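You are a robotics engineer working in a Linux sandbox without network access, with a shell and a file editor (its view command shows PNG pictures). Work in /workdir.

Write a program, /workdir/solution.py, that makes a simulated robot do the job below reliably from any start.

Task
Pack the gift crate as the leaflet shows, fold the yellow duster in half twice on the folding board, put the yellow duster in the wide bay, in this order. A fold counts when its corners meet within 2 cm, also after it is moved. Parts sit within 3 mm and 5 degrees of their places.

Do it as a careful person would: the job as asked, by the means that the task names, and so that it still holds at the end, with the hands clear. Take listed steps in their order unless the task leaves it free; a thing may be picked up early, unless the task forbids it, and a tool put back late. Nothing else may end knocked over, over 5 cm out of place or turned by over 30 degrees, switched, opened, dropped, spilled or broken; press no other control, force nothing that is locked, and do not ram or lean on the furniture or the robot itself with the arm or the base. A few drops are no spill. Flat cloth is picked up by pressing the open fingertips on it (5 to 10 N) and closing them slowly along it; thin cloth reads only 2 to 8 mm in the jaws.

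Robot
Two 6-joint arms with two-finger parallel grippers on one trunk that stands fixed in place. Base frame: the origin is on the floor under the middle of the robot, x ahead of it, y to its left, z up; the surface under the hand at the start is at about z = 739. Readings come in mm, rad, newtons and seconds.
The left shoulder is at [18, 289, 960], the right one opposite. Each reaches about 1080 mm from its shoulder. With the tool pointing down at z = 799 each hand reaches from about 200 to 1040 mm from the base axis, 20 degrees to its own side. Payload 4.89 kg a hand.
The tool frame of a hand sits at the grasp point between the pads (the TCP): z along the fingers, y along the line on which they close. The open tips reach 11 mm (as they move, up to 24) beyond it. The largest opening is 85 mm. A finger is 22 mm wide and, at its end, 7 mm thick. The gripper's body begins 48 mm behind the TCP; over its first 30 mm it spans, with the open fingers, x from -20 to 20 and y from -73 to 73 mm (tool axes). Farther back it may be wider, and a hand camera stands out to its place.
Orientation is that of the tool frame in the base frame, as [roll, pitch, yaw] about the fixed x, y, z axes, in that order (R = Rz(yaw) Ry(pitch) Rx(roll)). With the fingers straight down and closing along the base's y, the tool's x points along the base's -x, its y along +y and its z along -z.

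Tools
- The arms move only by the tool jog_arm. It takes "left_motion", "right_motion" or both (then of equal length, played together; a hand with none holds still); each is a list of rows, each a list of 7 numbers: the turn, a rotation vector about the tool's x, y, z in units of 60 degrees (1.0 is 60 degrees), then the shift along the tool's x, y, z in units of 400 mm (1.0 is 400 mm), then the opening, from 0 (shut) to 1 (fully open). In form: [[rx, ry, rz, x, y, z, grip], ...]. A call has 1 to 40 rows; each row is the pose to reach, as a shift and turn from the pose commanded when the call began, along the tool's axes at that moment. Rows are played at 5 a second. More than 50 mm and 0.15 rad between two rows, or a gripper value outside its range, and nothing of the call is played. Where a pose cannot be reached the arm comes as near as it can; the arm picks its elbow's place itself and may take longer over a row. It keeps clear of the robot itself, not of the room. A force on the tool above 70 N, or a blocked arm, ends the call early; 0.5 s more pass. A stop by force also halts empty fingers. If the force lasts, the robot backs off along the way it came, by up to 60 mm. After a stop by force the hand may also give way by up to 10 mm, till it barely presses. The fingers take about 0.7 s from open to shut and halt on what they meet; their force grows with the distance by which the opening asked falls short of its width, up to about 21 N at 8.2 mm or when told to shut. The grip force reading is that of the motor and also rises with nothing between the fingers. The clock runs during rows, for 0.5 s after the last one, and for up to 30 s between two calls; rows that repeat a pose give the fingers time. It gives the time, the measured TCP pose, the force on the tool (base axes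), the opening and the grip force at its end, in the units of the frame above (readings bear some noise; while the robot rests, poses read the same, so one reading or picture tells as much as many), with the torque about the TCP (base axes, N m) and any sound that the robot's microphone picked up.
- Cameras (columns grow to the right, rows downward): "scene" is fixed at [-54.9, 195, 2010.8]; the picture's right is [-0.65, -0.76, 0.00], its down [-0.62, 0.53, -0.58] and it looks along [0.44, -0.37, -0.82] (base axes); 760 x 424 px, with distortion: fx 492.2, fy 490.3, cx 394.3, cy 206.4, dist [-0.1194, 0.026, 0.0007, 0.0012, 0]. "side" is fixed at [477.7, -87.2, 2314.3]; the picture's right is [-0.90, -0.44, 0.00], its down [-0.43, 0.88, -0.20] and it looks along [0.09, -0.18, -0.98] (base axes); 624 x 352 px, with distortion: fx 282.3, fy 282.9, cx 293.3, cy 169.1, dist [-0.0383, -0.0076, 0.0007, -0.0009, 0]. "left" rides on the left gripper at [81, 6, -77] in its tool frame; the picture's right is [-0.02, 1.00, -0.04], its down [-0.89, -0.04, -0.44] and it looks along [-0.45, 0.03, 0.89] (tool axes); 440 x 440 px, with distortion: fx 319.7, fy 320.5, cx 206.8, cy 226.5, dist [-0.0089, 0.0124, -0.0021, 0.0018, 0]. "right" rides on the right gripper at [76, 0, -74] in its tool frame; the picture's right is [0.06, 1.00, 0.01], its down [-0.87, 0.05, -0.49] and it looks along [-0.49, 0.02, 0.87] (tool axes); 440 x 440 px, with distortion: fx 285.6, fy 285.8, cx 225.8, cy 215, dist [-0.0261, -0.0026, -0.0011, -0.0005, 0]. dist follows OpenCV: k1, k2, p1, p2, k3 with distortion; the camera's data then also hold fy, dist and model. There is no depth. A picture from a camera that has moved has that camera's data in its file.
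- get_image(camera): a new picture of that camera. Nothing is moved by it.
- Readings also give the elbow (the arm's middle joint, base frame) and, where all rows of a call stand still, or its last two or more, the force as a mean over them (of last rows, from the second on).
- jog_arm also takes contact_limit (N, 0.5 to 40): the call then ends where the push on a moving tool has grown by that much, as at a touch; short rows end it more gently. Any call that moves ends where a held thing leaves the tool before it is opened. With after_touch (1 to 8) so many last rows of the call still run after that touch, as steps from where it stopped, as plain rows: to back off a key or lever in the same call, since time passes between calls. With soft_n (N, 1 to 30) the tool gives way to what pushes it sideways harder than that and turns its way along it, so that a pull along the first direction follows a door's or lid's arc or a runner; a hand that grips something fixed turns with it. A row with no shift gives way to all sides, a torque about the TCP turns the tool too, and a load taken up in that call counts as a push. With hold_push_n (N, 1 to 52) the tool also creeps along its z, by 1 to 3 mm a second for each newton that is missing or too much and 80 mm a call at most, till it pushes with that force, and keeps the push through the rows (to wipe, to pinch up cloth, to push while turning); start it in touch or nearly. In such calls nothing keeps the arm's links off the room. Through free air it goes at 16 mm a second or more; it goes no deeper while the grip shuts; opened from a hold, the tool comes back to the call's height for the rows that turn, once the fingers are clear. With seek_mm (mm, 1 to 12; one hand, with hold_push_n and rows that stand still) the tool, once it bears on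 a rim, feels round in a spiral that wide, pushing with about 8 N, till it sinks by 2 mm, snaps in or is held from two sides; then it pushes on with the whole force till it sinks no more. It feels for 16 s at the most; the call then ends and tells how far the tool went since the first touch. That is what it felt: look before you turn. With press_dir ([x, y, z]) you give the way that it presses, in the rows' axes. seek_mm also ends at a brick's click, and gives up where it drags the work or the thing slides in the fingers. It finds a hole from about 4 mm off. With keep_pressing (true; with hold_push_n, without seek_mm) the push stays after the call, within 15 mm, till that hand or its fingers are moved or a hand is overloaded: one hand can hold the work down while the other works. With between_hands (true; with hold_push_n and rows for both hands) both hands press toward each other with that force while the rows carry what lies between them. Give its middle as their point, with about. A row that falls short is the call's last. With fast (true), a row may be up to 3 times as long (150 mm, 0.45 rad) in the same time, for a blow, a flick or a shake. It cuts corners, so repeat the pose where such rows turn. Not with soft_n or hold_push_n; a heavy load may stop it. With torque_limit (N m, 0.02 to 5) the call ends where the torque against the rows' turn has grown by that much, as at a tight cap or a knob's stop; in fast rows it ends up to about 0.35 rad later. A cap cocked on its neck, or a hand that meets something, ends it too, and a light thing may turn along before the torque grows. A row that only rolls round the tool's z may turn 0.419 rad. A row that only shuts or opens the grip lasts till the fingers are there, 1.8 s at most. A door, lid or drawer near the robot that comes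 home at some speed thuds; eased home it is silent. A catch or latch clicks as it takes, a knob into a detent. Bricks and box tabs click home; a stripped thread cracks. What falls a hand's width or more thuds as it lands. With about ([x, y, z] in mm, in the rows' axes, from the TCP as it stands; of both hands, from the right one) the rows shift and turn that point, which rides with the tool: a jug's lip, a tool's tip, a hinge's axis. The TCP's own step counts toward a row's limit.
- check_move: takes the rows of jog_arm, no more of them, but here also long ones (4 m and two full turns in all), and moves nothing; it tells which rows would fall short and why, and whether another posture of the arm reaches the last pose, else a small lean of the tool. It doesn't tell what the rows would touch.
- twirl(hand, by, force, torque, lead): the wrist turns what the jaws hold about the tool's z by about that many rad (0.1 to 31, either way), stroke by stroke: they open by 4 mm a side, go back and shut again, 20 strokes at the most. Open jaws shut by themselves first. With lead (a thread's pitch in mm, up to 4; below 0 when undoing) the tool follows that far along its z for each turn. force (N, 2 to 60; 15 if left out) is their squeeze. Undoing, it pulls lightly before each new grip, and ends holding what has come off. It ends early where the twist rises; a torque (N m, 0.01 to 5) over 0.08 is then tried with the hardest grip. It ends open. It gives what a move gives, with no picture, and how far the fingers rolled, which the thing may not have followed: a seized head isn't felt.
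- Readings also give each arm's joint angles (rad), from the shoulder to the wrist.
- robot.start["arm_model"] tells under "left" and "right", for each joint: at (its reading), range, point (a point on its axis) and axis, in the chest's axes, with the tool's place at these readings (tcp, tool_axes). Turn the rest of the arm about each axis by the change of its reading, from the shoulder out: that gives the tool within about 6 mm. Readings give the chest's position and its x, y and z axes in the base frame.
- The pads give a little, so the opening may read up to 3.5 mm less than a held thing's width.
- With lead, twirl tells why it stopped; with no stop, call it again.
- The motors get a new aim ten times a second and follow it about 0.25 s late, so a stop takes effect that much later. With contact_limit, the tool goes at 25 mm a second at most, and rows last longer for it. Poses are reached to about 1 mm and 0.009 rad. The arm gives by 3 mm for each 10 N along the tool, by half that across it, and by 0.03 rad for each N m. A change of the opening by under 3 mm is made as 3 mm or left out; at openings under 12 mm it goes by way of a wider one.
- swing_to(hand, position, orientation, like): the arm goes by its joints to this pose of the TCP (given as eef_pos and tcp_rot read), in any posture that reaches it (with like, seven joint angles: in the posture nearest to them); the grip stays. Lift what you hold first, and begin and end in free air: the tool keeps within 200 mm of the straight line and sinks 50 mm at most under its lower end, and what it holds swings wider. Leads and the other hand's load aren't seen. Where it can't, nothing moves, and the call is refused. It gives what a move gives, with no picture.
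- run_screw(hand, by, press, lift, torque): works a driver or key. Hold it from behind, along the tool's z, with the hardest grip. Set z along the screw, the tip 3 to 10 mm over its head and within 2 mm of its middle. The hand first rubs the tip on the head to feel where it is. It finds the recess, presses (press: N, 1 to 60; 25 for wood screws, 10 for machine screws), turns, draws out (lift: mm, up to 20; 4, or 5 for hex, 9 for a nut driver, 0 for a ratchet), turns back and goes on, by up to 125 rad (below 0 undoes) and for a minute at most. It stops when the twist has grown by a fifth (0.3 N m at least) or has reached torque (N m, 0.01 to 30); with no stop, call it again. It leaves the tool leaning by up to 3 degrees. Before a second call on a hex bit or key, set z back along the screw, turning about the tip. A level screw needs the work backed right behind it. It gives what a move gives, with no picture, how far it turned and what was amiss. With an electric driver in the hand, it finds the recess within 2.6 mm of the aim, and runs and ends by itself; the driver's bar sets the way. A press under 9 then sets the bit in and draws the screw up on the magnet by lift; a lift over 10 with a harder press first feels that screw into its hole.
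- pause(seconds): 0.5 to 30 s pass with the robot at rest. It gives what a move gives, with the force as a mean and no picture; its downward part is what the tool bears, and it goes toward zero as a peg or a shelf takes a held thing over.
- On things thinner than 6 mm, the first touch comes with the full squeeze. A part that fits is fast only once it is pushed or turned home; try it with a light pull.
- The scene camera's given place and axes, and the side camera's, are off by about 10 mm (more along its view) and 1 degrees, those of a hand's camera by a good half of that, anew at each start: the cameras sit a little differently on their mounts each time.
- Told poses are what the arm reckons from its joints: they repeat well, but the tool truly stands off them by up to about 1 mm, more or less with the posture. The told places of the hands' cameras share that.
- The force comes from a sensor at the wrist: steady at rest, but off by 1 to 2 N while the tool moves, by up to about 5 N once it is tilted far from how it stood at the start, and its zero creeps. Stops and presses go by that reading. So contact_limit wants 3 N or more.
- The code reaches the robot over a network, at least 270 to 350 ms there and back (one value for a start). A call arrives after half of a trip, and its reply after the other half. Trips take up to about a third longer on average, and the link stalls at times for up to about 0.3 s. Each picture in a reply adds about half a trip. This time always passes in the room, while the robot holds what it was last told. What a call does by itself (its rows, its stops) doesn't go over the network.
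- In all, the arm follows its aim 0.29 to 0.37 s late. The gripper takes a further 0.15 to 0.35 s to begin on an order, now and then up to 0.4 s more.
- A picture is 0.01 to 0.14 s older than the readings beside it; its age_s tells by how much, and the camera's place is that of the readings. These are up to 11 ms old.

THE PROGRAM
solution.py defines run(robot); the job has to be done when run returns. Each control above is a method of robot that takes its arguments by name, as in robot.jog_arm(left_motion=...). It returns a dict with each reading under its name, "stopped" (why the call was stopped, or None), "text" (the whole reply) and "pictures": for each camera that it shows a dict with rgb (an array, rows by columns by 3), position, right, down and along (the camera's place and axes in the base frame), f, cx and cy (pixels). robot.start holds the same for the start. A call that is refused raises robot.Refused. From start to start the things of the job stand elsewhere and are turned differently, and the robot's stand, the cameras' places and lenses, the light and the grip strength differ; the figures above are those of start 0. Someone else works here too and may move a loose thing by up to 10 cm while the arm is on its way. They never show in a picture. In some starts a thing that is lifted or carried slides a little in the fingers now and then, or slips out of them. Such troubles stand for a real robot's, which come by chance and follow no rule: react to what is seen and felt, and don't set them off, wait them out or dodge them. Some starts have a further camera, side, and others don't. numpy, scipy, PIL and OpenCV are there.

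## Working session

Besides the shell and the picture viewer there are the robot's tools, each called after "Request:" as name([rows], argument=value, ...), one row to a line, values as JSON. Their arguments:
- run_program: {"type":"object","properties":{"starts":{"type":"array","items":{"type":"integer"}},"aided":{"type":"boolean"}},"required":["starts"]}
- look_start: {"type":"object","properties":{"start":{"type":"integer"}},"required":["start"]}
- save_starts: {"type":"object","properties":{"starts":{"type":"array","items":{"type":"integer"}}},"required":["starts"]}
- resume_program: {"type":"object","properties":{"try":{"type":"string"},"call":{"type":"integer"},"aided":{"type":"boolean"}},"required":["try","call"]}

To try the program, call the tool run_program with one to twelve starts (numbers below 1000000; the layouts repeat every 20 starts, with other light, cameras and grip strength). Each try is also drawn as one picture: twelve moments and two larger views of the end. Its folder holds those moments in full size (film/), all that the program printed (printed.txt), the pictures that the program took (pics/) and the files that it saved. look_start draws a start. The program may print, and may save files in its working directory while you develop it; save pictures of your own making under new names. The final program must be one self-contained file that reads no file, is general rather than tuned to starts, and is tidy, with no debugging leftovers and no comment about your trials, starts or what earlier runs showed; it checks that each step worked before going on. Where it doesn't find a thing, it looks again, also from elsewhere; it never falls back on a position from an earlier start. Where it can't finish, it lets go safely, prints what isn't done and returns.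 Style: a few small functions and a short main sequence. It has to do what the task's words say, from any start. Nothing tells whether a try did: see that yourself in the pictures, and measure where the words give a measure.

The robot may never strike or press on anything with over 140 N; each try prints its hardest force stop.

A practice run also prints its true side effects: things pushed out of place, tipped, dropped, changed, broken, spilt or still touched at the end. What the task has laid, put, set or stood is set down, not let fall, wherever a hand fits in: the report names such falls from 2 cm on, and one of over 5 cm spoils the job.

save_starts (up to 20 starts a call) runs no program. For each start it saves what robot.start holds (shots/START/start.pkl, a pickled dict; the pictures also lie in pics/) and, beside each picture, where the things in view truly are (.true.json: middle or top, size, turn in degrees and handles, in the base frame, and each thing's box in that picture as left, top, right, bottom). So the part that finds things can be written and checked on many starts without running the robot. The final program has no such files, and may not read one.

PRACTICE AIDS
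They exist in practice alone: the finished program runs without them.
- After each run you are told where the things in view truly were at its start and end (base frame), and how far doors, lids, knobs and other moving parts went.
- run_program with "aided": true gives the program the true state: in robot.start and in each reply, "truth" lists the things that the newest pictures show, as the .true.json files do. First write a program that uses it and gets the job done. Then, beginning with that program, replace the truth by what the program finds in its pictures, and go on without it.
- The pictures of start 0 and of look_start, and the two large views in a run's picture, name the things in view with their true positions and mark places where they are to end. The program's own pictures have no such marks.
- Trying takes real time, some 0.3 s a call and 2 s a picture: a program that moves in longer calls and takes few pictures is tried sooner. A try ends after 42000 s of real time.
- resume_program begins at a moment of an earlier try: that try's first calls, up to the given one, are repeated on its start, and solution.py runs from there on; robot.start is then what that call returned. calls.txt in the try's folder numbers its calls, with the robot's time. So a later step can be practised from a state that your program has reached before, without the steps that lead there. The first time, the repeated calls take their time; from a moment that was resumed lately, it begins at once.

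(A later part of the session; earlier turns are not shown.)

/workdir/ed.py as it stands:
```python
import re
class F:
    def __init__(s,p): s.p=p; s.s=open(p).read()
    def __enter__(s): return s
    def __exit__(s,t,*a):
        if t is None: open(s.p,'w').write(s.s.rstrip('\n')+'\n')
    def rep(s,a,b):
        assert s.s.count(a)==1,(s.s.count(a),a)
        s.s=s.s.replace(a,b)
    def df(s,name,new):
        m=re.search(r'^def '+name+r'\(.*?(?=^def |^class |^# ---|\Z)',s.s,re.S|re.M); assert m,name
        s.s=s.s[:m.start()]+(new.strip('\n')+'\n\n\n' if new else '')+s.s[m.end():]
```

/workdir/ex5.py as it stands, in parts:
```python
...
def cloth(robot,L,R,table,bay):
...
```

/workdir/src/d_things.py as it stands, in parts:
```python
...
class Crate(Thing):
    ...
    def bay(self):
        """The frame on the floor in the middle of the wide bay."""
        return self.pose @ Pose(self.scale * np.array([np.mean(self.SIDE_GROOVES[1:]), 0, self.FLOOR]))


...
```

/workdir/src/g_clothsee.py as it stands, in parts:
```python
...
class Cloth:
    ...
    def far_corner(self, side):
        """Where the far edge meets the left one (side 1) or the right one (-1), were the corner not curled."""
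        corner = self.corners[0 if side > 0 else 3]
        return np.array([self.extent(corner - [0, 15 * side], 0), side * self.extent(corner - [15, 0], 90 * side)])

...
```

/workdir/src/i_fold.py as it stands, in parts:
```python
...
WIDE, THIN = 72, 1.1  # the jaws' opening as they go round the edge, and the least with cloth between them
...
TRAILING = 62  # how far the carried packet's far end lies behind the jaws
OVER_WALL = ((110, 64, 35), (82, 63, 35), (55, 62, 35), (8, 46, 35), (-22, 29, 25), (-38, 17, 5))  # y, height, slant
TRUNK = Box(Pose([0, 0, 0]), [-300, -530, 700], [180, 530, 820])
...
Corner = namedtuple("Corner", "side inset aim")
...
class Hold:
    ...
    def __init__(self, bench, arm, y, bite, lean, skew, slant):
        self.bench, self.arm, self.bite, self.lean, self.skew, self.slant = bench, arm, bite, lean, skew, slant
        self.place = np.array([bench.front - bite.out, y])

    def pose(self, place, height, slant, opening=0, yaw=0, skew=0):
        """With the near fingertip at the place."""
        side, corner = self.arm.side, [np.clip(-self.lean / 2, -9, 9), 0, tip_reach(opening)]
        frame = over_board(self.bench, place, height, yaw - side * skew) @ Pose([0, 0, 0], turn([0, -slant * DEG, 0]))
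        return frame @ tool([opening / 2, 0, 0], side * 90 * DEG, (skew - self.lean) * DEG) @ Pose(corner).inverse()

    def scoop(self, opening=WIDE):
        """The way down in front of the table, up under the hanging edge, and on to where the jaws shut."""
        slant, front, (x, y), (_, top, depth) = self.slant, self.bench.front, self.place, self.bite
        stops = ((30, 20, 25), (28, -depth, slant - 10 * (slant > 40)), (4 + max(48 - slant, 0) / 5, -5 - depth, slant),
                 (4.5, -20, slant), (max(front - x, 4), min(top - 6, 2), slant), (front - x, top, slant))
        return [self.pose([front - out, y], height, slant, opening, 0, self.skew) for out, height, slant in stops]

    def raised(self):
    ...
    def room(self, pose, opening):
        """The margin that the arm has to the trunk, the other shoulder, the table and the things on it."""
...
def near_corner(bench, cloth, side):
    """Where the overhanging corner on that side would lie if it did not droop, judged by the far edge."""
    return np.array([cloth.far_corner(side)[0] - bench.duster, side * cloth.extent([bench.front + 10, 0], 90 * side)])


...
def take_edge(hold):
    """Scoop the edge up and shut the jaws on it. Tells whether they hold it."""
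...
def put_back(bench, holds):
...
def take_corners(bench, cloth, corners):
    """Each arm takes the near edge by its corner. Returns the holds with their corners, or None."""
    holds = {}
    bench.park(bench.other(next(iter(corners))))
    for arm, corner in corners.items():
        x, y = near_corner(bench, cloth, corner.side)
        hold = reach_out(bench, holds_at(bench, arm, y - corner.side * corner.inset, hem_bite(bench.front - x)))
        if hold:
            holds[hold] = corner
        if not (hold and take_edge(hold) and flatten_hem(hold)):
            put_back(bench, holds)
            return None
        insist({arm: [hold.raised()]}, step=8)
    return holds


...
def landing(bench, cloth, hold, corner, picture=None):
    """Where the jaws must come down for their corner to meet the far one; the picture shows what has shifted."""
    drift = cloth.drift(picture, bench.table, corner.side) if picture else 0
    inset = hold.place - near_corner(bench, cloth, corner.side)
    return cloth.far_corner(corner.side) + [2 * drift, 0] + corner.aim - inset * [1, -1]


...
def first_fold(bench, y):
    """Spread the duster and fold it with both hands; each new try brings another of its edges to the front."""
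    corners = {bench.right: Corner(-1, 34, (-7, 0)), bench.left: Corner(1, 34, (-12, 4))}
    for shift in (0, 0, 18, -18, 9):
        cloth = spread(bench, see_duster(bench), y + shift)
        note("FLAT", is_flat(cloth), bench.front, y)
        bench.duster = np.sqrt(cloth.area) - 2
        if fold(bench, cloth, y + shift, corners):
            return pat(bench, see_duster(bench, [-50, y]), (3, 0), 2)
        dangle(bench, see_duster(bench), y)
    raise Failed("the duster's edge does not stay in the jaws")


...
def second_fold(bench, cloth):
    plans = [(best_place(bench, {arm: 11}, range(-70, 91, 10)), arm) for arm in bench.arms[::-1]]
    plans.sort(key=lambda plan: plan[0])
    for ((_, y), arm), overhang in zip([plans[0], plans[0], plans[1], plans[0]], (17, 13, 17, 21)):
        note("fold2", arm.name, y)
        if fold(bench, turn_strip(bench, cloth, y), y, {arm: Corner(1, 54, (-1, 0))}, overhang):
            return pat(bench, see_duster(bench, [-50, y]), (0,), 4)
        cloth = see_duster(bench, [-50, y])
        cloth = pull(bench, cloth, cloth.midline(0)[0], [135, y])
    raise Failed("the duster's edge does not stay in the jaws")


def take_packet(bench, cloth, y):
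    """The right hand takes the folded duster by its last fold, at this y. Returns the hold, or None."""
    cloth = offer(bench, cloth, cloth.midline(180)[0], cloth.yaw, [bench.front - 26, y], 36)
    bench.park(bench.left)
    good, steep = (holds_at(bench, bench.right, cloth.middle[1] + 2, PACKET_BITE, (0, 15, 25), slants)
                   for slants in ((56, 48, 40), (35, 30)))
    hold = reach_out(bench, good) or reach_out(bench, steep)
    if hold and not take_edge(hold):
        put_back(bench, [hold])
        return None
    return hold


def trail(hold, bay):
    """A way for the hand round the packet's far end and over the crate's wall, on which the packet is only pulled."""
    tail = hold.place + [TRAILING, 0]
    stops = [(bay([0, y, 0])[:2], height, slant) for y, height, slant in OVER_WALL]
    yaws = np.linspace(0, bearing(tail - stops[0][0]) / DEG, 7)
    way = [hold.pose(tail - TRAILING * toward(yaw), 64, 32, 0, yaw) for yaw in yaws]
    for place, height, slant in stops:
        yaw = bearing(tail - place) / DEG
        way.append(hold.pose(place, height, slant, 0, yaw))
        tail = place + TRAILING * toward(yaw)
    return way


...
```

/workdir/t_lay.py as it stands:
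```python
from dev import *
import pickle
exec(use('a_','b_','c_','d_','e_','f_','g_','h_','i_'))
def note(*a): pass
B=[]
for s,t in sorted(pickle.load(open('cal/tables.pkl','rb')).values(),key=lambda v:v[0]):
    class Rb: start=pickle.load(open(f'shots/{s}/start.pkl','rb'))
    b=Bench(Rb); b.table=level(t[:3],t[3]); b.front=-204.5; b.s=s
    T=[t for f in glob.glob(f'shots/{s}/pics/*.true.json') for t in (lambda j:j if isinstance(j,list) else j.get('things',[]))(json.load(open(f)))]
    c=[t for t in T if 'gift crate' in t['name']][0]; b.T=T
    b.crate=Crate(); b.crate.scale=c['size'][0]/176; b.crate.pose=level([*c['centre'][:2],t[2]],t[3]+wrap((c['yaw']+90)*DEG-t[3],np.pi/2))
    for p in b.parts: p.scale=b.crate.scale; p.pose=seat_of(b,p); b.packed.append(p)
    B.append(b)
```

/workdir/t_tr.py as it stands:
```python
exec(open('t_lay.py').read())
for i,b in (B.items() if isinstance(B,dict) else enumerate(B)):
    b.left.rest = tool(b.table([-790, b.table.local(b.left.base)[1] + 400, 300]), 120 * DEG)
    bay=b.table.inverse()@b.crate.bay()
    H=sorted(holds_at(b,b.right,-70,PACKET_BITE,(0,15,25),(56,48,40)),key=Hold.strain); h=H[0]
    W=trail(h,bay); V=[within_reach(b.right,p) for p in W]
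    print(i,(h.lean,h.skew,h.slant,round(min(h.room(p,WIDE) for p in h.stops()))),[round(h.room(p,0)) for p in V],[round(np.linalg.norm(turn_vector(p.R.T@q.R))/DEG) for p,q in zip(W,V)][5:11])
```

```bash
cd /workdir && python3 - <<'E'
from ed import F
with F('src/i_fold.py') as f:
    f.rep('''        self.place = np.array([bench.front - bite.out, y])
''','''        self.place, self.last_slant = np.array([bench.front - bite.out, y]), slant
''')
    f.rep('''        slant, front, (x, y), (_, top, depth) = self.slant, self.bench.front, self.place, self.bite
        stops = ((30, 20, 25), (28, -depth, slant - 10 * (slant > 40)), (4 + max(48 - slant, 0) / 5, -5 - depth, slant),
                 (4.5, -20, slant), (max(front - x, 4), min(top - 6, 2), slant), (front - x, top, slant))
        return [self.pose([front - out, y], height, slant, opening, 0, self.skew) for out, height, slant in stops]
''','''        slant, last, front, (x, y), (_, top, depth) = self.slant, self.last_slant, self.bench.front, self.place, self.bite
        stops = ((30, 20, 25), (28, -depth, slant - 10 * (slant > 40)), (4 + max(48 - slant, 0) / 5, -5 - depth, slant),
                 (4.5, -20, slant), (max(front - x, 4), min(top - 6, 2), (slant + last) / 2), (front - x, top, last))
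        return [self.pose([front - out, y], height, slant, opening, 0, self.skew) for out, height, slant in stops]

    def level_out(self):
        """End the scoop with the pads as near to level as there is room for."""
        while self.last_slant < 72 and self.room(self.scoop()[-1], WIDE) > 18:
            self.last_slant += 1
''')
    f.rep('''    if hold and not take_edge(hold):
        put_back(bench, [hold])
        return None
    return hold
''','''    if hold:
        hold.level_out()
        if take_edge(hold):
            return hold
        put_back(bench, [hold])
    return None
''')
    f.rep('''    inset = hold.place - near_corner(bench, cloth, corner.side)
    return cloth.far_corner(corner.side) + [2 * drift, 0] + corner.aim - inset * [1, -1]''',
'''    near, far = near_corner(bench, cloth, corner.side), cloth.far_corner(corner.side)
    return far + [2 * drift, (far - near)[1] / 4] + corner.aim - (hold.place - near) * [1, -1]''')
    f.rep("Corner(-1, 34, (-7, 0))","Corner(-1, 34, (-7, -3))"); f.rep("Corner(1, 34, (-12, 4))","Corner(1, 34, (-11, 2))"); f.rep("Corner(1, 54, (-1, 0))","Corner(1, 54, (-3, -2))")
    f.rep("OVER_WALL = ((110, 64, 35), (82, 63, 35), (55, 62, 35), (8, 46, 35), (-22, 29, 25), (-38, 17, 5))  # y, height, slant",
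     "# The jaws' way into the bay: x and y in its axes, height and slant.\nOVER_WALL = ((0, 110, 64, 35), (6, 82, 63, 35), (10, 55, 62, 35), (9, 8, 46, 35), (5, -22, 29, 25), (3, -38, 17, 5))")
    f.rep("stops = [(bay([0, y, 0])[:2], height, slant) for y, height, slant in OVER_WALL]","stops = [(bay([x, y, 0])[:2], height, slant) for x, y, height, slant in OVER_WALL]")
    f.rep("((56, 48, 40), (35, 30))","((56, 48, 40), (36,))")
E
sed -i 's/W=trail(h,bay)/h.level_out(); print(h.last_slant,end=" "); W=trail(h,bay)/' t_tr.py; python3 t_tr.py | cut -c1-120
```

```text
72 0 (25, 0, 56, 20) [98, 74, 45, 28, 28, 32, 41, 14, 7, 19, 11, 8, 5] [0, 0, 0, 0, 0, 0]
72 1 (25, 0, 56, 17) [91, 67, 38, 26, 26, 28, 38, 11, 6, 21, 12, 5, 5] [0, 0, 0, 0, 0, 0]
47 2 (15, 0, 40, 8) [18, 34, 58, 34, 32, 32, 42, 13, 8, 20, 22, 10, 5] [0, 7, 8, 0, 0, 0]
56 3 (25, 15, 40, -7) [69, 76, 50, 28, 24, 26, 37, 18, 9, 20, 11, 10, 4] [0, 0, 0, 0, 0, 0]
55 4 (15, 0, 40, -8) [95, 75, 50, 29, 26, 27, 38, 11, 6, 21, 21, 11, 5] [0, 0, 0, 0, 0, 0]
55 5 (25, 15, 40, -17) [84, 60, 32, 25, 25, 26, 32, 10, 6, 22, 13, 5, 5] [0, 7, 6, 0, 0, 0]
59 6 (25, 15, 48, -17) [96, 66, 53, 36, 34, 38, 47, 6, 6, 23, 10, 5, 5] [0, 0, 0, 0, 0, 0]
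72 7 (25, 0, 56, 26) [89, 65, 35, 26, 26, 27, 33, 12, 6, 21, 12, 6, 5] [0, 0, 0, 0, 0, 0]
55 8 (25, 15, 40, -9) [88, 64, 36, 23, 22, 23, 30, 7, 6, 20, 10, 3, 4] [0, 17, 18, 9, 0, 0]
56 9 (25, 0, 40, -9) [96, 73, 42, 28, 28, 30, 36, 12, 10, 22, 12, 8, 4] [0, 20, 21, 15, 9, 0]
60 10 (15, 15, 48, -10) [103, 75, 47, 33, 29, 30, 37, 7, 6, 22, 23, 13, 5] [0, 0, 0, 0, 0, 0]
65 11 (0, 0, 48, -7) [83, 60, 36, 23, 22, 23, 31, 5, 4, 20, 27, 11, 5] [0, 0, 0, 0, 0, 0]
56 12 (25, 15, 40, -17) [93, 69, 40, 27, 27, 33, 41, 12, 6, 20, 11, 6, 5] [0, 9, 8, 0, 0, 0]
66 13 (25, 0, 48, -2) [91, 63, 47, 34, 31, 35, 35, 11, 8, 22, 14, 6, 5] [0, 20, 16, 11, 5, 0]
60 14 (25, 15, 48, -16) [94, 69, 43, 26, 27, 34, 42, 9, 6, 21, 12, 4, 5] [0, 7, 5, 0, 0, 0]
60 15 (25, 15, 48, -14) [93, 64, 50, 35, 31, 33, 42, 11, 6, 21, 14, 6, 5] [0, 0, 0, 0, 0, 0]
62 16 (0, 0, 48, -8) [109, 87, 57, 39, 36, 36, 39, 9, 6, 20, 28, 10, 6] [0, 0, 0, 0, 0, 0]
72 17 (25, 0, 56, 4) [100, 74, 51, 32, 33, 42, 52, 15, 7, 20, 12, 8, 4] [0, 0, 0, 0, 0, 0]
56 18 (25, 15, 40, -12) [101, 68, 54, 38, 34, 35, 41, 6, 7, 23, 10, 6, 4] [0, 0, 0, 0, 0, 0]
72 19 (25, 0, 56, 29) [89, 64, 35, 27, 27, 30, 36, 12, 6, 20, 11, 6, 5] [0, 0, 0, 0, 0, 0]
```

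```bash
cd /workdir && cat src/c_vision.py src/d_things.py
```

```text
# ---------------------------------------------------------------- edges

def chroma(tone):
    """Red and blue against green."""
    return tone[..., ::2] - tone[..., 1:2]


def pieces(corners, length=12.0, closed=False):
    """A polyline as short segments."""
    corners = np.array(list(corners) + list(corners[:1] if closed else []), float)
    cuts = [np.linspace(a, b, 1 + max(1, round(np.linalg.norm(b - a) / length))) for a, b in zip(corners, corners[1:])]
    return np.concatenate([np.stack([cut[:-1], cut[1:]], 1) for cut in cuts])


def rectangle(half_x, half_y, z):
    return np.array([[half_x, half_y, z], [-half_x, half_y, z], [-half_x, -half_y, z], [half_x, -half_y, z]], float)


def nearest_edges(picture, segments, reach):
    """Per segment: the edge point seen beside it, the image normal, its strength, and whether it is in view."""
    ends = picture.pixels(segments)
    middle, along = ends.mean(1), ends[:, 1] - ends[:, 0]
    normal = unit(along[:, ::-1] * [1, -1])
    across = np.arange(-reach - 1, reach + 1.25, 0.5)
    grid = (middle[:, None, None] + np.linspace(-0.35, 0.35, 5)[:, None, None] * along[:, None, None]
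            + across[:, None] * normal[:, None, None])
    tone, clear = picture.at(grid.reshape(len(ends), -1, 2))
    profile = np.exp(tone).reshape(len(ends), 5, -1, 3).mean(1)
    slope = np.linalg.norm((profile[:, 2:] - profile[:, :-2]) / profile.mean(1, keepdims=True), axis=-1)
    before, here, after = slope[:, :-2], slope[:, 1:-1], slope[:, 2:]
    peaks = here * (here >= before) * (here > after)
    best = np.arange(len(ends)), (np.sqrt(peaks) * np.exp(-0.7 * (across[2:-2] / reach) ** 2)).argmax(1)
    shift = across[2:-2][best[1]] + 0.25 * np.clip((after - before) / (2 * here - before - after + 1e-9), -1, 1)[best]
    return middle + shift[:, None] * normal, normal, peaks[best], clear.all(1)


def fit_edges(pictures, edges, spread, reaches, solids=()):
    """Find the corrections x, about as large as spread, that put edges(x, picture) on the pictures' edges.

    Returns x and the share of the visible segments that found an edge, for the worse of x's first two directions.
    """
    x = np.zeros(len(spread))
    for reach in reaches:
        found = []
        for picture in pictures:
            segments = edges(x, picture)
            point, normal, strength, seen = nearest_edges(picture, segments, reach)
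            for solid in solids:
                seen &= ~solid.hides(edges(0 * x, picture).mean(1), picture.pose.p)
            found.append((picture, seen, point[seen], normal[seen], strength[seen]))
        weight = np.clip((np.concatenate([f[-1] for f in found]) - 0.02) / 0.06, 0, 1)

        def misses(x):
            return np.concatenate([((picture.pixels(edges(x, picture)[seen]).mean(1) - point) * normal).sum(1)
                                   for picture, seen, point, normal, _ in found])

        for _ in range(3):
            miss = misses(x)
            slopes = np.column_stack([(misses(x + step) - miss) * 100 for step in np.diag(spread) / 100])
            trust = weight / (1 + (miss / (0.3 * reach)) ** 2)
            x = x - spread * np.linalg.solve(slopes.T * trust @ slopes + np.eye(len(x)),
                                             slopes.T @ (trust * miss) + x / spread)
    telling = slopes[:, :2] ** 2
    return x, ((weight * (np.abs(misses(x)) < 1.3)) @ telling / (telling.sum(0) + 2)).min()


# ---------------------------------------------------------------- the table

BOARD_HALF, BOARD_TOP = 160.0, 5.0


def spot_board(pictures, z):
    """The table's frame under the middle of the green folding board, roughly, and how clearly it shows."""
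    best = (0.0, None)
    for yaw in np.arange(-30, 31, 2) * DEG:
        frame = level([550, 250, z + BOARD_TOP], yaw)
        points = frame(sheet(np.arange(-480, 480, 4), np.arange(-680, 680, 4)))
        score = np.zeros((4,) + points.shape[:2])
        for picture in pictures:
            tone, clear = picture.sample(points)
            green = np.where(clear, -chroma(tone)[..., 0], np.nan)
            for k, (axis, sign) in enumerate(itertools.product((0, 1), (1, -1))):
                step = np.roll(green, 38 * sign, axis) - np.roll(green, 42 * sign, axis)
                step = ndimage.uniform_filter1d(np.clip(np.nan_to_num(step) / 0.15, -1, 1), 80, 1 - axis)
                score[k] = np.maximum(score[k], step)
        cell = np.unravel_index(score.mean(0).argmax(), score.shape[1:])
        if score.mean(0)[cell] > best[0]:
            best = score.mean(0)[cell], level(points[cell] - BOARD_TOP * UP, yaw)
    return best[1], best[0]


def fit_board(pictures, table):
    outline = pieces(rectangle(BOARD_HALF, BOARD_HALF, BOARD_TOP), 16, closed=True)
    outward = np.cross(unit(outline[:, 1] - outline[:, 0]), UP)

    def edges(x, picture):
        facing = outward @ table.local(picture.pose.p) > BOARD_HALF
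        return (table @ level(x[:3], x[3]))(outline - BOARD_TOP * UP * facing[:, None, None])

    x, _ = fit_edges(pictures, edges, [10, 10, 10, 0.05], (8, 5, 3, 2))
    return table @ level(x[:3], x[3])


def table_grey(pictures, table):
    """The colour of the bare table beside the board, as these pictures show it."""
    points = table(sheet(np.arange(170, 200, 4), np.arange(-400, 150, 4)))
    return np.median(np.vstack([tone[clear] for tone, clear in (p.sample(points) for p in pictures)]), axis=0)


# ---------------------------------------------------------------- the crate and its parts

def merge(samples):
    """The mean of several pictures' values, each where it has a clear view."""
    total = sum(values * clear[..., None] for values, clear in samples)
    return total / np.maximum(sum(clear for _, clear in samples), 1)[..., None]


def shade(tone):
    """Brightness, red and blue."""
    return np.concatenate([tone[..., 1:2], chroma(tone)], -1)


def from_above(pictures, points):
    """Per point of a level grid: the way its edges run, as a vector of twice their angle, and its shade."""
    samples = []
    for picture in pictures:
        tone, clear = picture.sample(points)
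        dx, dy = np.gradient(cv2.GaussianBlur(tone, (0, 0), 0.8), axis=(0, 1))
        xx, yy, xy = (dx * dx).sum(-1), (dy * dy).sum(-1), (dx * dy).sum(-1)
        run = np.stack([yy - xx, -2 * xy], -1) / (xx + yy + 0.004)[..., None]
        samples.append((np.concatenate([run, shade(tone - picture.owner.grey)], -1), clear))
    return np.float32(merge(samples))


def gather(image, cells, weights=1.0):
    """Per cell of the image: the weighted mean of the cells at these offsets from it."""
    cells = np.round(cells).astype(int)
    reach = np.abs(cells).max(0)
    kernel = np.zeros(2 * reach + 1, np.float32)
    np.add.at(kernel, tuple((cells + reach).T), weights / len(cells))
    return cv2.filter2D(image, -1, kernel, borderType=cv2.BORDER_CONSTANT)


def ring(radius, z, count=24):
    return np.array([radius * heading(angle) + z * UP for angle in np.arange(count) * 2 * np.pi / count])


class Thing:
    """An upright thing. Its measures hold for scale 1, in a frame under the middle of its foot.

    Each kind gives rims (its level outlines), patches (points, their shade, and the leeway of that),
    blocks (the arguments of Boxes; so many of them are hollow) and edges(eye). A part also gives its height,
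    the lowest point that fingertips may reach on it, its width there, and the turns in degrees at which it can be gripped and at which it fits.
    """
    pose, scale, patches, bands, hollow = None, 1.0, (), (), 0

    def solids(self, pose=None):
        return [Box(pose or self.pose, *(self.scale * np.array(v) for v in block)) for block in self.blocks]

    def spot(self, pictures, area, half_size, yaws, scales=None, cell=1.0, taken=()):
        """Look for the best match round the origin of the frame that it would stand on. Returns how good it is."""
        margin = 1.15 * np.linalg.norm(self.rims[0][..., :2], axis=-1).max() + 8
        grid = sheet(*(np.arange(-half - margin, half + margin, cell) for half in half_size))
        heights = {points[..., 2].max() for points in self.rims + [patch[0] for patch in self.patches]}
        layers = {z: from_above(pictures, area(grid + self.scale * z * UP)) for z in heights}
        free = (np.abs(grid[..., :2]) <= half_size).all(-1)
        for box in taken:
            free &= box.distance(area(grid + 20 * UP)) > 8
        best = -np.inf
        for yaw, scale in itertools.product(yaws, [self.scale] if scales is None else scales):
            to_cells = turn(UP * yaw * DEG)[:2].T * scale / cell
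            score = np.where(free, 0.0, -9.0)
            for rim in self.rims:
                middles, angle = rim.mean(1) @ to_cells, 2 * bearing(((rim[:, 1] - rim[:, 0]) @ to_cells).T)
                for k, weights in enumerate((np.cos(angle), np.sin(angle))):
                    score = score + gather(layers[rim[0, 0, 2]][..., k], middles, weights) / len(self.rims)
            for points, colour, leeway in self.patches:
                miss = (gather(layers[points[0, 2]][..., 2:], points @ to_cells) - colour) / leeway
                score = score - 0.05 * np.minimum((miss ** 2).sum(-1), 12)
            for points, weight in self.bands:
                score = score + weight * gather(layers[points[0, 2]][..., 2], points @ to_cells)
            if score.max() > best:
                best, self.scale = score.max(), scale
                self.pose = area @ level(grid.reshape(-1, 3)[score.argmax()], yaw * DEG)
        return best

    def fit(self, pictures, others=(), lift=1e-4, growth=1e-6):
        """Refine the pose by the edges in the pictures. Returns the share of them that was found."""
        def edges(x, picture):
            return (self.pose @ level(x[:3], x[3]))((self.scale + x[4]) * shapes[picture])

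        shapes = {picture: self.edges(self.pose.local(picture.pose.p) / self.scale) for picture in pictures}
        solids = self.solids()[self.hollow:] + [box for other in others for box in other.solids()]
        x, share = fit_edges(pictures, edges, [3, 3, lift, 0.05, growth], (6, 4, 3, 2), solids)
        self.pose, self.scale = self.pose @ level(x[:3], x[3]), self.scale + x[4]
        return share


class Crate(Thing):
    """Its x runs from the open front to the back wall."""
    name = "gift crate"
    LENGTH, WIDTH, WALL, RIM, FLOOR = 151.0, 87.9, 7.35, 46.5, 5.5
    SIDE_GROOVES, BACK_GROOVES, GROOVE = (88.3, 30.7, -141.5), (27.8, -27.8), 3.25

    def __init__(self):
        x, y = self.LENGTH, self.WIDTH
        back, side = x - self.WALL, y - self.WALL
        self.outer = np.array([[-x, y, 0], [x, y, 0], [x, -y, 0], [-x, -y, 0]])
        self.inner = np.array([[-x, -side, 0], [back, -side, 0], [back, side, 0], [-x, side, 0]])
        self.tops = []
        self.add_top(np.vstack([self.outer, self.inner]) + self.RIM * UP)
        self.blocks = [([-x, side, 0], [x, y, self.RIM]), ([-x, -y, 0], [x, -side, self.RIM]),
                       ([back, -y, 0], [x, y, self.RIM]), ([-x, -y, 0], [x, y, self.FLOOR])]
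        lips = [-self.GROOVE, self.GROOVE]
        self.lips = np.vstack([lattice(np.add.outer(self.SIDE_GROOVES, lips).flat, [-side, side], [0]),
                               lattice([back], np.add.outer(self.BACK_GROOVES, lips).flat, [0])])

    def add_top(self, outline):
        """Count the top of a wall or of a fitted board among the lines that the crate is known by."""
        self.tops.append(outline)
        self.rims = [np.vstack([pieces(top, 2, closed=True) for top in self.tops])]

    def edges(self, eye):
        sill = self.inner[[0, 3]] + self.FLOOR * UP * (eye[0] > -self.LENGTH)
        grooves = [pieces([lip + 10 * UP, lip + self.RIM * UP], 9) for lip in self.lips]
        return np.vstack([*(pieces(top, closed=True) for top in self.tops), pieces(sill), *grooves])

    def bulk(self):
        reach = self.scale * np.array([self.LENGTH + 7, self.WIDTH + 7, self.RIM + 4])
        return Box(self.pose, reach * [-1, -1, 0], reach)

    def bay(self):
        """The frame on the floor in the middle of the wide bay."""
        return self.pose @ Pose(self.scale * np.array([np.mean(self.SIDE_GROOVES[1:]), 0, self.FLOOR]))


class Slat(Thing):
    """A divider or the name board, standing on its edge along its x. Slots open downward."""
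    height, width = 39.0, 5.25

    def __init__(self, name, length, colour, leeway, slots=()):
        self.name, self.slots = name, slots
        self.turns, self.grip_turns = (0,) if slots else (0, 180), (0, 180)
        self.hold = [31.5 if slots else 0, 0, 12.5]
        self.top = rectangle(length / 2, self.width / 2, self.height)
        outline = pieces(self.top, 1, closed=True)
        self.rims = [outline, outline, np.vstack([pieces(self.top[[0, 3]], 1), pieces(self.top[[1, 2]], 1)])]
        self.patches = [(lattice(np.arange(-length / 2, length / 2), [0], [self.height]), colour, leeway)]
        self.blocks = [(self.top[2] * [1, 1, 0], self.top[0])]

    def edges(self, eye):
        uprights = [pieces([corner, corner - 30 * UP], 6) for corner in self.top]
        return np.vstack([pieces(self.top, closed=True), *uprights])

    def slot_contrast(self, pictures, others):
        """How much more its face shows slots where they should be than where they would be if it were turned round."""
        samples = []
        for picture in pictures:
            eye = unit(self.pose.local(picture.pose.p))[1]
            xs = np.add.outer(np.outer([1, -1], self.slots), [-5.5, 0, 5.5]).ravel()
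            points = self.pose(self.scale * lattice(xs, [np.sign(eye) * 3], range(9, 18))).reshape(len(xs), -1, 3)
            tone, clear = picture.sample(points)
            for box in (box for other in others for box in other.solids()):
                clear &= ~box.hides(points, picture.pose.p)
            samples.append((tone - picture.owner.grey, clear & (abs(eye) > 0.3)))
        beside, at, beyond_it = np.moveaxis(shade(merge(samples)).mean(1).reshape(2, -1, 3, 3), 2, 0)
        depth = ((at - beside) * (at - beyond_it)).sum((1, 2))
        return depth[0] - depth[1]


class Round(Thing):
    """A bottle, spool or jar, as drums (radius, from, to) stacked from the top down."""
    turns = grip_turns = range(0, 360, 15)

    def __init__(self, name, drums, patches):
        self.name, self.drums, self.patches = name, drums, patches
        radius, _, self.height = drums[0]
        self.width, self.hold = 2 * radius, [0, 0, max(self.height - 20, 43.5)]
        self.rims = [pieces(ring(radius, self.height), 1, closed=True)]
        self.blocks = [([-r, -r, low], [r, r, high], r) for r, low, high in drums]

    def edges(self, eye):
        lines = [pieces(ring(self.width / 2, self.height), closed=True)]
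        for (radius, low, high), side in itertools.product(self.drums, (1, -1)):
            flank = radius * heading(bearing(eye) + side * np.arccos(radius / max(np.hypot(*eye[:2]), radius)))
            lines.append(pieces([flank + low * UP, flank + high * UP], 8))
        return np.vstack(lines)


class Pot(Thing):
    """A square pot that narrows toward its foot; its corners stand a little above its rim."""
    name = "seedling pot"
    turns = grip_turns = range(0, 360, 90)
    hollow = 1
    height, width, hold = 62.0, 43.5, [0, 0, 43.5]
    rims = [pieces(rectangle(half, half, 57.5), 1, closed=True) for half in (21.6, 18.2)]
    patches = [(ring(9, 57.5), [-0.72, 0.15, -0.15], [0.4, 0.08, 0.12])]
    bands = [(pieces(rectangle(half, half, 57.5), 1, closed=True)[:, 0], weight)
             for half, weight in ((16.5, -0.35), (19.9, 0.5), (23.3, -0.15))]
    blocks = [([-22, -22, 45], [22, 22, 62]), ([-17, -17, 0], [17, 17, 45])]

    def edges(self, eye):
        rim = [pieces([[half, -12, 57.5], [half, 12, 57.5]], 6) for half in (21.6, 18.2)]
        side = np.vstack(rim + [pieces([[17.5, 17.5, 5], [21.4, 21.4, 55]], 10)])
        return np.vstack([level([0, 0, 0], angle * DEG)(side) for angle in self.turns])


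def kit():
    """The parts in the leaflet's order, each with its place in the crate: x, y and turn in degrees."""
    long = ("long divider", 165, [0.22, 0.06, -0.08], [0.35, 0.07, 0.12])
    short = ("short divider", 123, [-0.24, 0.21, -0.2], [0.35, 0.09, 0.15], (-53.7, 3.8))
    bottle = [(11.05, 70, 86.8), (18.3, 0, 55)]
    feed = [(ring(6, 86.8), [0.65, 0, 0.05], [0.35, 0.08, 0.15]), (ring(16, 57), [-0.2, -0.3, -0.1], [0.6, 0.2, 0.2])]
    oil = [(ring(6, 86.8), [-0.43, 0, 0.08], [0.4, 0.08, 0.13]), (ring(16, 57), [-0.7, 0.25, -0.15], [0.4, 0.15, 0.2])]
    spool = [(ring(14, 62.6), [0.32, 0.17, -0.26], [0.35, 0.09, 0.16])]
    wax = [(ring(14, 60.7), [0.38, 0.19, -0.85], [0.35, 0.12, 0.3])]
    return {Slat(*long): (88.3, 0, 90), Slat(*long): (30.7, 0, 90),
            Slat(*short): (84.4, 27.8, 0), Slat(*short): (84.4, -27.8, 0),
            Round("twine spool", [(20.75, 0, 62.6)], spool): (117.3, 0, 0),
            Round("feed bottle", bottle, feed): (117.3, 55.5, 0),
            Round("oil bottle", bottle, oil): (117.3, -55.5, 0),
            Pot(): (59.5, 55.5, 0), Pot(): (59.5, -55.5, 0),
            Round("wax jar", [(21.65, 0, 60.7)], wax): (59.5, 0, 0),
            Slat("name board", 165, [-0.6, 0.72, 0], [0.35, 0.2, 0.3]): (-141.5, 0, 90)}
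```

```bash
cd /workdir && cat src/f_pack.py
```

```text
# ---------------------------------------------------------------- finding the parts

CLEAR_MATCH, FAINT_MATCH = 0.38, 0.2
RACK_FLOOR = 5.0


def find_crate(bench, pictures):
    crate = Crate()
    area, yaws, scales = bench.table @ level([-10, -285, 0]), np.arange(-24, 25, 1.5), np.arange(0.9, 1.15, 0.02)
    crate.spot(pictures[::2], area, (120, 110), yaws, scales, cell=2)
    scales = crate.scale + np.arange(-0.02, 0.021, 0.008)
    if crate.spot(pictures[1::2], crate.pose, (8, 8), np.arange(-1.5, 2, 0.5), scales) < CLEAR_MATCH:
        raise Failed("the crate is not to be seen")
    crate.fit(pictures, lift=3, growth=0.02)
    return crate


def spot_part(bench, part, pictures):
    """Look for a part in pictures of the rack or the table. Tells whether it is there."""
    others = bench.others(part)
    taken = [bench.crate.bulk()] + [box for other in others for box in other.solids()]
    ground = bench.table + UP * (bench.crate.pose.p[2] - bench.table.p[2])
    if isinstance(part, Slat):
        area, half_size, yaws = level([*RACK_AREA[:2], RACK_FLOOR * part.scale]), (105, 50), range(82, 99)
    else:
        area, half_size, yaws = level([45, -515, 0]), (245, 165), range(0, 90, 4) if isinstance(part, Pot) else [0]
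    score = part.spot(pictures, ground @ area, half_size, yaws, taken=taken)
    note("spot", part.name, round(score, 2))
    if score < CLEAR_MATCH:
        part.pose = None
        return False
    part.fit(pictures, others)
    return True


def take_stock(bench):
    """Look all round, set the cameras right and find the crate and its parts."""
    pictures, around, rack = find_table(bench), {}, []
    bench.park(bench.right)
    for arm in bench.arms:
        around[arm] = circle_crate(bench, arm)
        pictures += around[arm] + bench.views(arm, LEAFLET_AREA, [(260, -arm.side * 20, 45)])
        rack += bench.views(arm, RACK_AREA, [(260, 0, 35), (260, -arm.side * 45, 20), (300, 0, 5)])
    goods = view_goods(bench, 0)
    calibrate(bench.arms, pictures + rack + goods)
    bench.table = fit_board(pictures[:9], bench.table)
    for arm in bench.arms:
        arm.grey = table_grey(around[arm], bench.table)
    bench.crate = find_crate(bench, around[bench.left] + around[bench.right])
    for part in bench.parts:
        part.scale = bench.crate.scale
        spot_part(bench, part, rack if isinstance(part, Slat) else goods)
    for part in bench.parts:
        if part.pose and isinstance(part, Slat) and part.slots:
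            face_right_way(bench, part, rack)


def view_goods(bench, turned):
    near = [(350, turned + yaw, slant) for yaw, slant in ((0, 0), (60, 20), (-60, 20), (0, 25))]
    far = [(350, turned - 30, 35), (350, turned, 45)]
    return bench.views(bench.right, GOODS_AREA, near) + bench.views(bench.right, [130, -610, 35], far)


def face_right_way(bench, slat, pictures):
    """Tell by its slots which way round a divider stands."""
    for direction in ((240, 0, 38), (220, 15, 30), (220, -15, 45), None):
        contrast = slat.slot_contrast(pictures, bench.others(slat)) if pictures else 0
        note("slots", round(contrast, 2))
        if abs(contrast) > 0.05:
            slat.pose = slat.pose @ level([0, 0, 0], np.pi * (contrast < 0))
            return
        pictures = direction and bench.views(bench.right, bench.table.local(slat.pose(15 * UP)), [direction])
    raise Failed(f"the slots of the {slat.name} are not to be seen")


def search(bench, part):
    """Find a part that is not where it was last seen."""
    for turned in (0, 25, -25):
        if isinstance(part, Slat):
            pictures = bench.views(bench.right, RACK_AREA, [(280, turned, 35), (280, turned + 45, 20), (320, 0, 5)])
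        else:
            pictures = view_goods(bench, turned)
        if spot_part(bench, part, pictures):
            if isinstance(part, Slat) and part.slots:
                face_right_way(bench, part, pictures)
            return
    raise Failed(f"the {part.name} is not to be found")


def confirm(bench, part, pictures):
    """Refine a part's pose in close pictures. Tells whether it is still there."""
    before = part.pose
    score = part.spot(pictures, part.pose, (10, 10), [0] if isinstance(part, Round) else range(-6, 7))
    share = part.fit(pictures, bench.others(part), lift=0.3 if len(pictures) > 1 else 1e-4)
    note("confirm", "%.2f %.2f" % (score, share), before.local(part.pose.p).round(1), err(part))
    if score < FAINT_MATCH:
        part.pose = None
    return part.pose is not None


def track_crate(bench, arm, picture, leeway=0.0):
    """Follow the crate and what is in it, once it is off by the leeway. Tells whether the picture was enough."""
    crate, before = bench.crate, bench.crate.pose
    share = crate.fit([picture], bench.others(crate), lift=0.3)
    shift = np.linalg.norm(crate.pose.p - before.p)
    note("crate", "%.2f" % share, before.local(crate.pose.p).round(1), err(crate))
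    steady = share > 0.35 and shift < 4
    if not steady:
        ahead = bench.ahead(arm, before.p)
        pictures = bench.views(arm, bench.table.local(before.p), [(400, ahead + yaw, 10, 180) for yaw in (-40, 40, 0)])
        if crate.spot(pictures, before, (120, 120), np.arange(-30, 31, 1.5), cell=2) < FAINT_MATCH:
            raise Failed("the crate is not to be seen")
        crate.spot(pictures, crate.pose, (4, 4), np.arange(-1.5, 2, 0.5))
        crate.fit(pictures)
        note("REFOUND crate", err(crate))
    elif shift < leeway:
        crate.pose = before
    for part in bench.packed:
        part.pose = crate.pose @ before.inverse() @ part.pose
    return steady


def close_view(bench, arm, part, like):
    """Pictures, one or none, from close above a part, with the hand turned as in the pose given."""
    yaw = (bearing(-like.R[:, 0]) - bench.table.yaw) / DEG
    return bench.views(arm, bench.table.local(part.pose(part.scale * part.height * UP)), [(220, yaw, 0)])


# ---------------------------------------------------------------- packing

def clearance(pose, opening, obstacles):
    """How far the hand stays from the obstacles on its way straight down to the pose."""
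    points = pose(hand_points(opening)) + np.arange(0, 61, 12)[:, None, None] * UP
    return min(box.distance(points).min() for box in obstacles)


def grip_on(part, pitch):
    """The tool's pose in the frame of a part that it holds as deeply as it may."""
    depth = part.scale * (part.height - part.hold[2])
    pose = tool(part.scale * np.array(part.hold) + depth / 2 * UP, 0, pitch * DEG)
    past_middle = (depth / 2 - 11 * abs(np.sin(pitch * DEG))) / np.cos(pitch * DEG)
    return pose @ Pose([0, 0, past_middle - tip_reach(part.scale * part.width)])


def best_stance(bench, arm, part, frames, pitch, opening):
    """Of several frames of the part, the one in which this grip is easiest, and how easy."""
    obstacles = [box for other in bench.others(part) for box in other.solids()]
    stances = [(-np.inf, None)]
    for frame in frames:
        pose = frame @ grip_on(part, pitch)
        over = bench.aloft(pose, carrying_height(part))
        if arm.reaches(pose) and arm.reaches(over):
            room, gap = min(bench.room(arm, pose), bench.room(arm, over)), clearance(pose, opening, obstacles)
            if room > 22 and gap > 0:
                _, stretch, roll = arm.posture(pose)
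                strain = abs(roll) + max(stretch - 760, 0) / 20
                stances.append((2 * min(gap, 5) + min(room, 60) / 10 - strain, frame))
    return max(stances, key=lambda stance: stance[0])


def carrying_height(part):
    return part.scale * (105 + part.hold[2]) + 10


def openings(part):
    """The jaws' opening to take a part and to let go of it."""
    width = part.scale * part.width
    return width + 16, max(width + 5, 15)


def plan_transfer(bench, part, goal, arms=None):
    """The arm and its poses to take the part and to set it at the goal, or None."""
    best = (-np.inf, None)
    for arm, pitch in itertools.product(arms or bench.arms, range(-40, 41, 10)):
        for grip_turns in [part.grip_turns] if len(part.turns) > 1 else zip(part.grip_turns):
            frames = ([pose @ level([0, 0, 0], angle * DEG) for angle in grip_turns] for pose in (part.pose, goal))
            (ease, start), (more, end) = (best_stance(bench, arm, part, choice, pitch, opening)
                                          for choice, opening in zip(frames, openings(part)))
            ease += more - (pitch / 14) ** 2 - 2 * bench.parked(arm)
            if ease > best[0]:
                best = ease, (arm, start @ grip_on(part, pitch), end @ grip_on(part, pitch))
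    return best[1]


def seat_of(bench, part):
    x, y, angle = bench.parts[part]
    return bench.crate.pose @ level(bench.crate.scale * np.array([x, y, Crate.FLOOR]), angle * DEG)


def pick_up(bench, part, arm, grip):
    """Look at the part and take it with the grip that is given in its frame. Tells whether the jaws hold it."""
    start = part.pose @ grip
    pictures = close_view(bench, arm, part, start)
    bench.travel(arm, bench.aloft(start, 105), FULL_OPENING, 105)
    if not confirm(bench, part, [arm.look()]) or not confirm(bench, part, pictures + [arm.picture]):
        return False
    arm.move(arm.pose, opening=openings(part)[0])
    stopped = arm.move(part.pose @ grip, step=5, contact_limit=7)
    if not stopped:
        arm.move(arm.pose, opening=0)
    note("grip", stopped, arm.width, inhand(part, arm, grip))
    if stopped or abs(arm.width + 0.5 - part.scale * part.width) > 3:
        withdraw(bench, arm, openings(part)[0])
        return False
    arm.load = [box.corners() for box in part.solids(grip.inverse())]
    part.pose = None
    arm.move(arm.pose + 20 * UP, step=8)
    return True


def withdraw(bench, arm, opening):
    arm.load = []
    arm.move(arm.pose, opening=opening)
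    arm.move(arm.pose, arm.pose + 25 * UP, step=12)
    arm.move(bench.aloft(arm.pose, 105))
    arm.move(arm.pose, opening=FULL_OPENING)


def touch_down(arm, pose, limit):
    """Go down to the pose till something bears. Returns how far above the pose that was."""
    if arm.pose.p[2] < pose.p[2] + 14 or not arm.move(pose + 8 * UP, step=4, contact_limit=limit):
        arm.move(pose + -4 * UP, step=3, contact_limit=limit)
    return arm.pose.p[2] - pose.p[2]


def sway(arm, pose, width):
    """Rock the two ends of a board from side to side, each at its own pace, while bearing down lightly."""
    beat = np.r_[np.linspace(0, 1, 33), 1, 1]
    near, far = (width * np.sin(2 * np.pi * swings * beat) for swings in (4, 3))
    arm.play([level(pose.p + pose.R[:, 1] * (a + b) / 2 - depth * UP, (a - b) / 160) @ Pose(np.zeros(3), pose.R)
              for a, b, depth in zip(near, far, 5 * beat)], contact_limit=14)


def board_load(arm):
    """The upward force on the held board, and the force at one of its ends that would tilt it as hard."""
    return np.array([arm.force[2], arm.torque @ arm.pose.R[:, 1] / 80])


def slot_in(slat, arm, pose):
    """Lower a board into its grooves, feeling for them at the rim. Tells whether it went all the way in."""
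    free, rim = board_load(arm), slat.scale * (Crate.RIM - Crate.FLOOR)
    for width, along in ((1.5, 0), (3, 0), (2, 3), (2, -3), (4, 0)):
        aim = pose + along * unit(np.cross(pose.R[:, 1], UP))
        arm.move(aim + (arm.pose.p[2] - pose.p[2]) * UP, aim + (rim - 1) * UP, step=4, contact_limit=4)
        entry = arm.pose.p[2] - pose.p[2]
        sway(arm, arm.pose, width)
        note("  load", round(entry - rim, 1), board_load(arm) - free)
        if np.abs(board_load(arm) - free).max() < 2.5:
            return entry - touch_down(arm, Pose([*arm.pose.p[:2], pose.p[2]], pose.R), 7) > 0.8 * rim
        note("down", round(entry, 1))
        arm.move(arm.pose + 10 * UP, step=4)
    return False


def set_in_bay(bench, part, arm, grip):
    """Stand the held part in the wide bay, where it can be taken afresh."""
    bay = bench.crate.bay() @ Pose([-8, 0, 0])
    for frame in (bay @ level([0, 0, 0], angle * DEG) for angle in part.grip_turns):
        over = bench.aloft(frame @ grip, carrying_height(part))
        if arm.reaches(frame @ grip) and bench.route(arm, arm.pose, over, carrying_height(part)):
            bench.travel(arm, over, None, carrying_height(part), SLOW)
            if touch_down(arm, frame @ grip, 15) > 3:
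                arm.move(arm.pose, opening=part.scale * part.width + 7)
                touch_down(arm, frame @ grip + 4 * UP, 8)
                arm.move(arm.pose, opening=0)
            part.pose = frame
            return withdraw(bench, arm, openings(part)[0])
    raise Failed(f"the {part.name} cannot be set down")


def bring_over(bench, part, arm, grip, seated):
    """Carry the part to just over its place; seated is the tool's pose there. Tells whether it is still held."""
    high, low = carrying_height(part), part.scale * (Crate.RIM - Crate.FLOOR + 20) * UP
    aside, sightings = [25 * (seated.p[0] < 0), 0, 0], 0  # keeps the crate's front in view
    for _ in range(6):
        end = bench.crate.pose @ (seated + aside)
        stopped = bench.travel(arm, end + low if sightings else bench.aloft(end, high), None, high, SLOW)
        arm.look()
        note("held", arm.width, inhand(part, arm, grip))
        if stopped or arm.width < 2:
            return False
        steady = track_crate(bench, arm, arm.picture, leeway=0 if isinstance(part, Slat) else 2.5)
        sightings = sightings + 1 if steady else 0
        if sightings == 2:
            return not arm.move(*[bench.crate.pose @ seated + low] * 3, step=10)
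    raise Failed("the crate does not keep still")


def press_home(bench, slat, arm):
    """Press on a board with the shut fingers, which also tells how high it stands."""
    top = slat.pose(slat.scale * np.array([slat.hold[0], 0, slat.height]))
    lowest = arm.pose([np.clip(-110 * arm.pose.R[2, 0], -11, 11), 0, tip_reach(0)])
    over, touching = arm.pose, arm.pose + (top - lowest)
    arm.move(over, opening=0)
    slat.pose = slat.pose + touch_down(arm, touching, 8) * UP
    arm.move(over)
    arm.move(over, opening=FULL_OPENING)


def is_seated(bench, part, arm):
    """Check a part against its place: a board by touch, and goods from above."""
    if isinstance(part, Slat):
        press_home(bench, part, arm)
    pictures = close_view(bench, arm, part, arm.pose) or [arm.look()]
    track_crate(bench, arm, pictures[0])
    if isinstance(part, Slat):
        note("SET", part.name, seat_err(part))
        note("home", round(seat_of(bench, part).local(part.pose.p)[2], 1))
        return abs(seat_of(bench, part).local(part.pose.p)[2]) < 3.2
    if not confirm(bench, part, pictures):
        return False
    off = seat_of(bench, part).inverse() @ part.pose
    askew = 0 if isinstance(part, Round) else abs(wrap(off.yaw, np.pi / 2)) / DEG
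    note("SET", part.name, off.p[:2].round(1), round(askew, 1), seat_err(part))
    return np.hypot(*off.p[:2]) < 2.0 and askew < 3.5


def transfer(bench, part):
    """Take the part from where it was last seen and set it in its place. Tells whether it sits there."""
    plan = plan_transfer(bench, part, seat_of(bench, part))
    if plan is None:
        raise Failed(f"no hand gets at the {part.name}")
    arm, start, end = plan
    grip, seated = part.pose.inverse() @ start, bench.crate.pose.inverse() @ end
    note("PLAN", part.name, arm.name, round(np.arcsin(-start.R[2, 0]) / DEG))
    if not pick_up(bench, part, arm, grip):
        return False
    if not bring_over(bench, part, arm, grip, seated):
        note("LOST")
        withdraw(bench, arm, FULL_OPENING)
        return False
    end = bench.crate.pose @ seated
    if not (slot_in(part, arm, end) if isinstance(part, Slat) else touch_down(arm, end, 5) < 25):
        note("BLOCKED", inhand(part, arm, grip))
        arm.move(end + 70 * UP, step=8)
        set_in_bay(bench, part, arm, grip)
        return False
    note("down", round(arm.pose.p[2] - end.p[2], 1), inhand(part, arm, grip))
    part.pose = bench.crate.pose @ seated @ grip.inverse()
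    withdraw(bench, arm, openings(part)[1])
    return is_seated(bench, part, arm)


def pack(bench, part):
    for _ in range(6):
        if part.pose is None:
            search(bench, part)
        if transfer(bench, part):
            bench.packed.append(part)
            part.pose = seat_of(bench, part)
            if isinstance(part, Slat):
                bench.crate.add_top(bench.crate.pose.local(part.pose(part.scale * part.top)) / part.scale)
            return
    raise Failed(f"the {part.name} does not go in")
```

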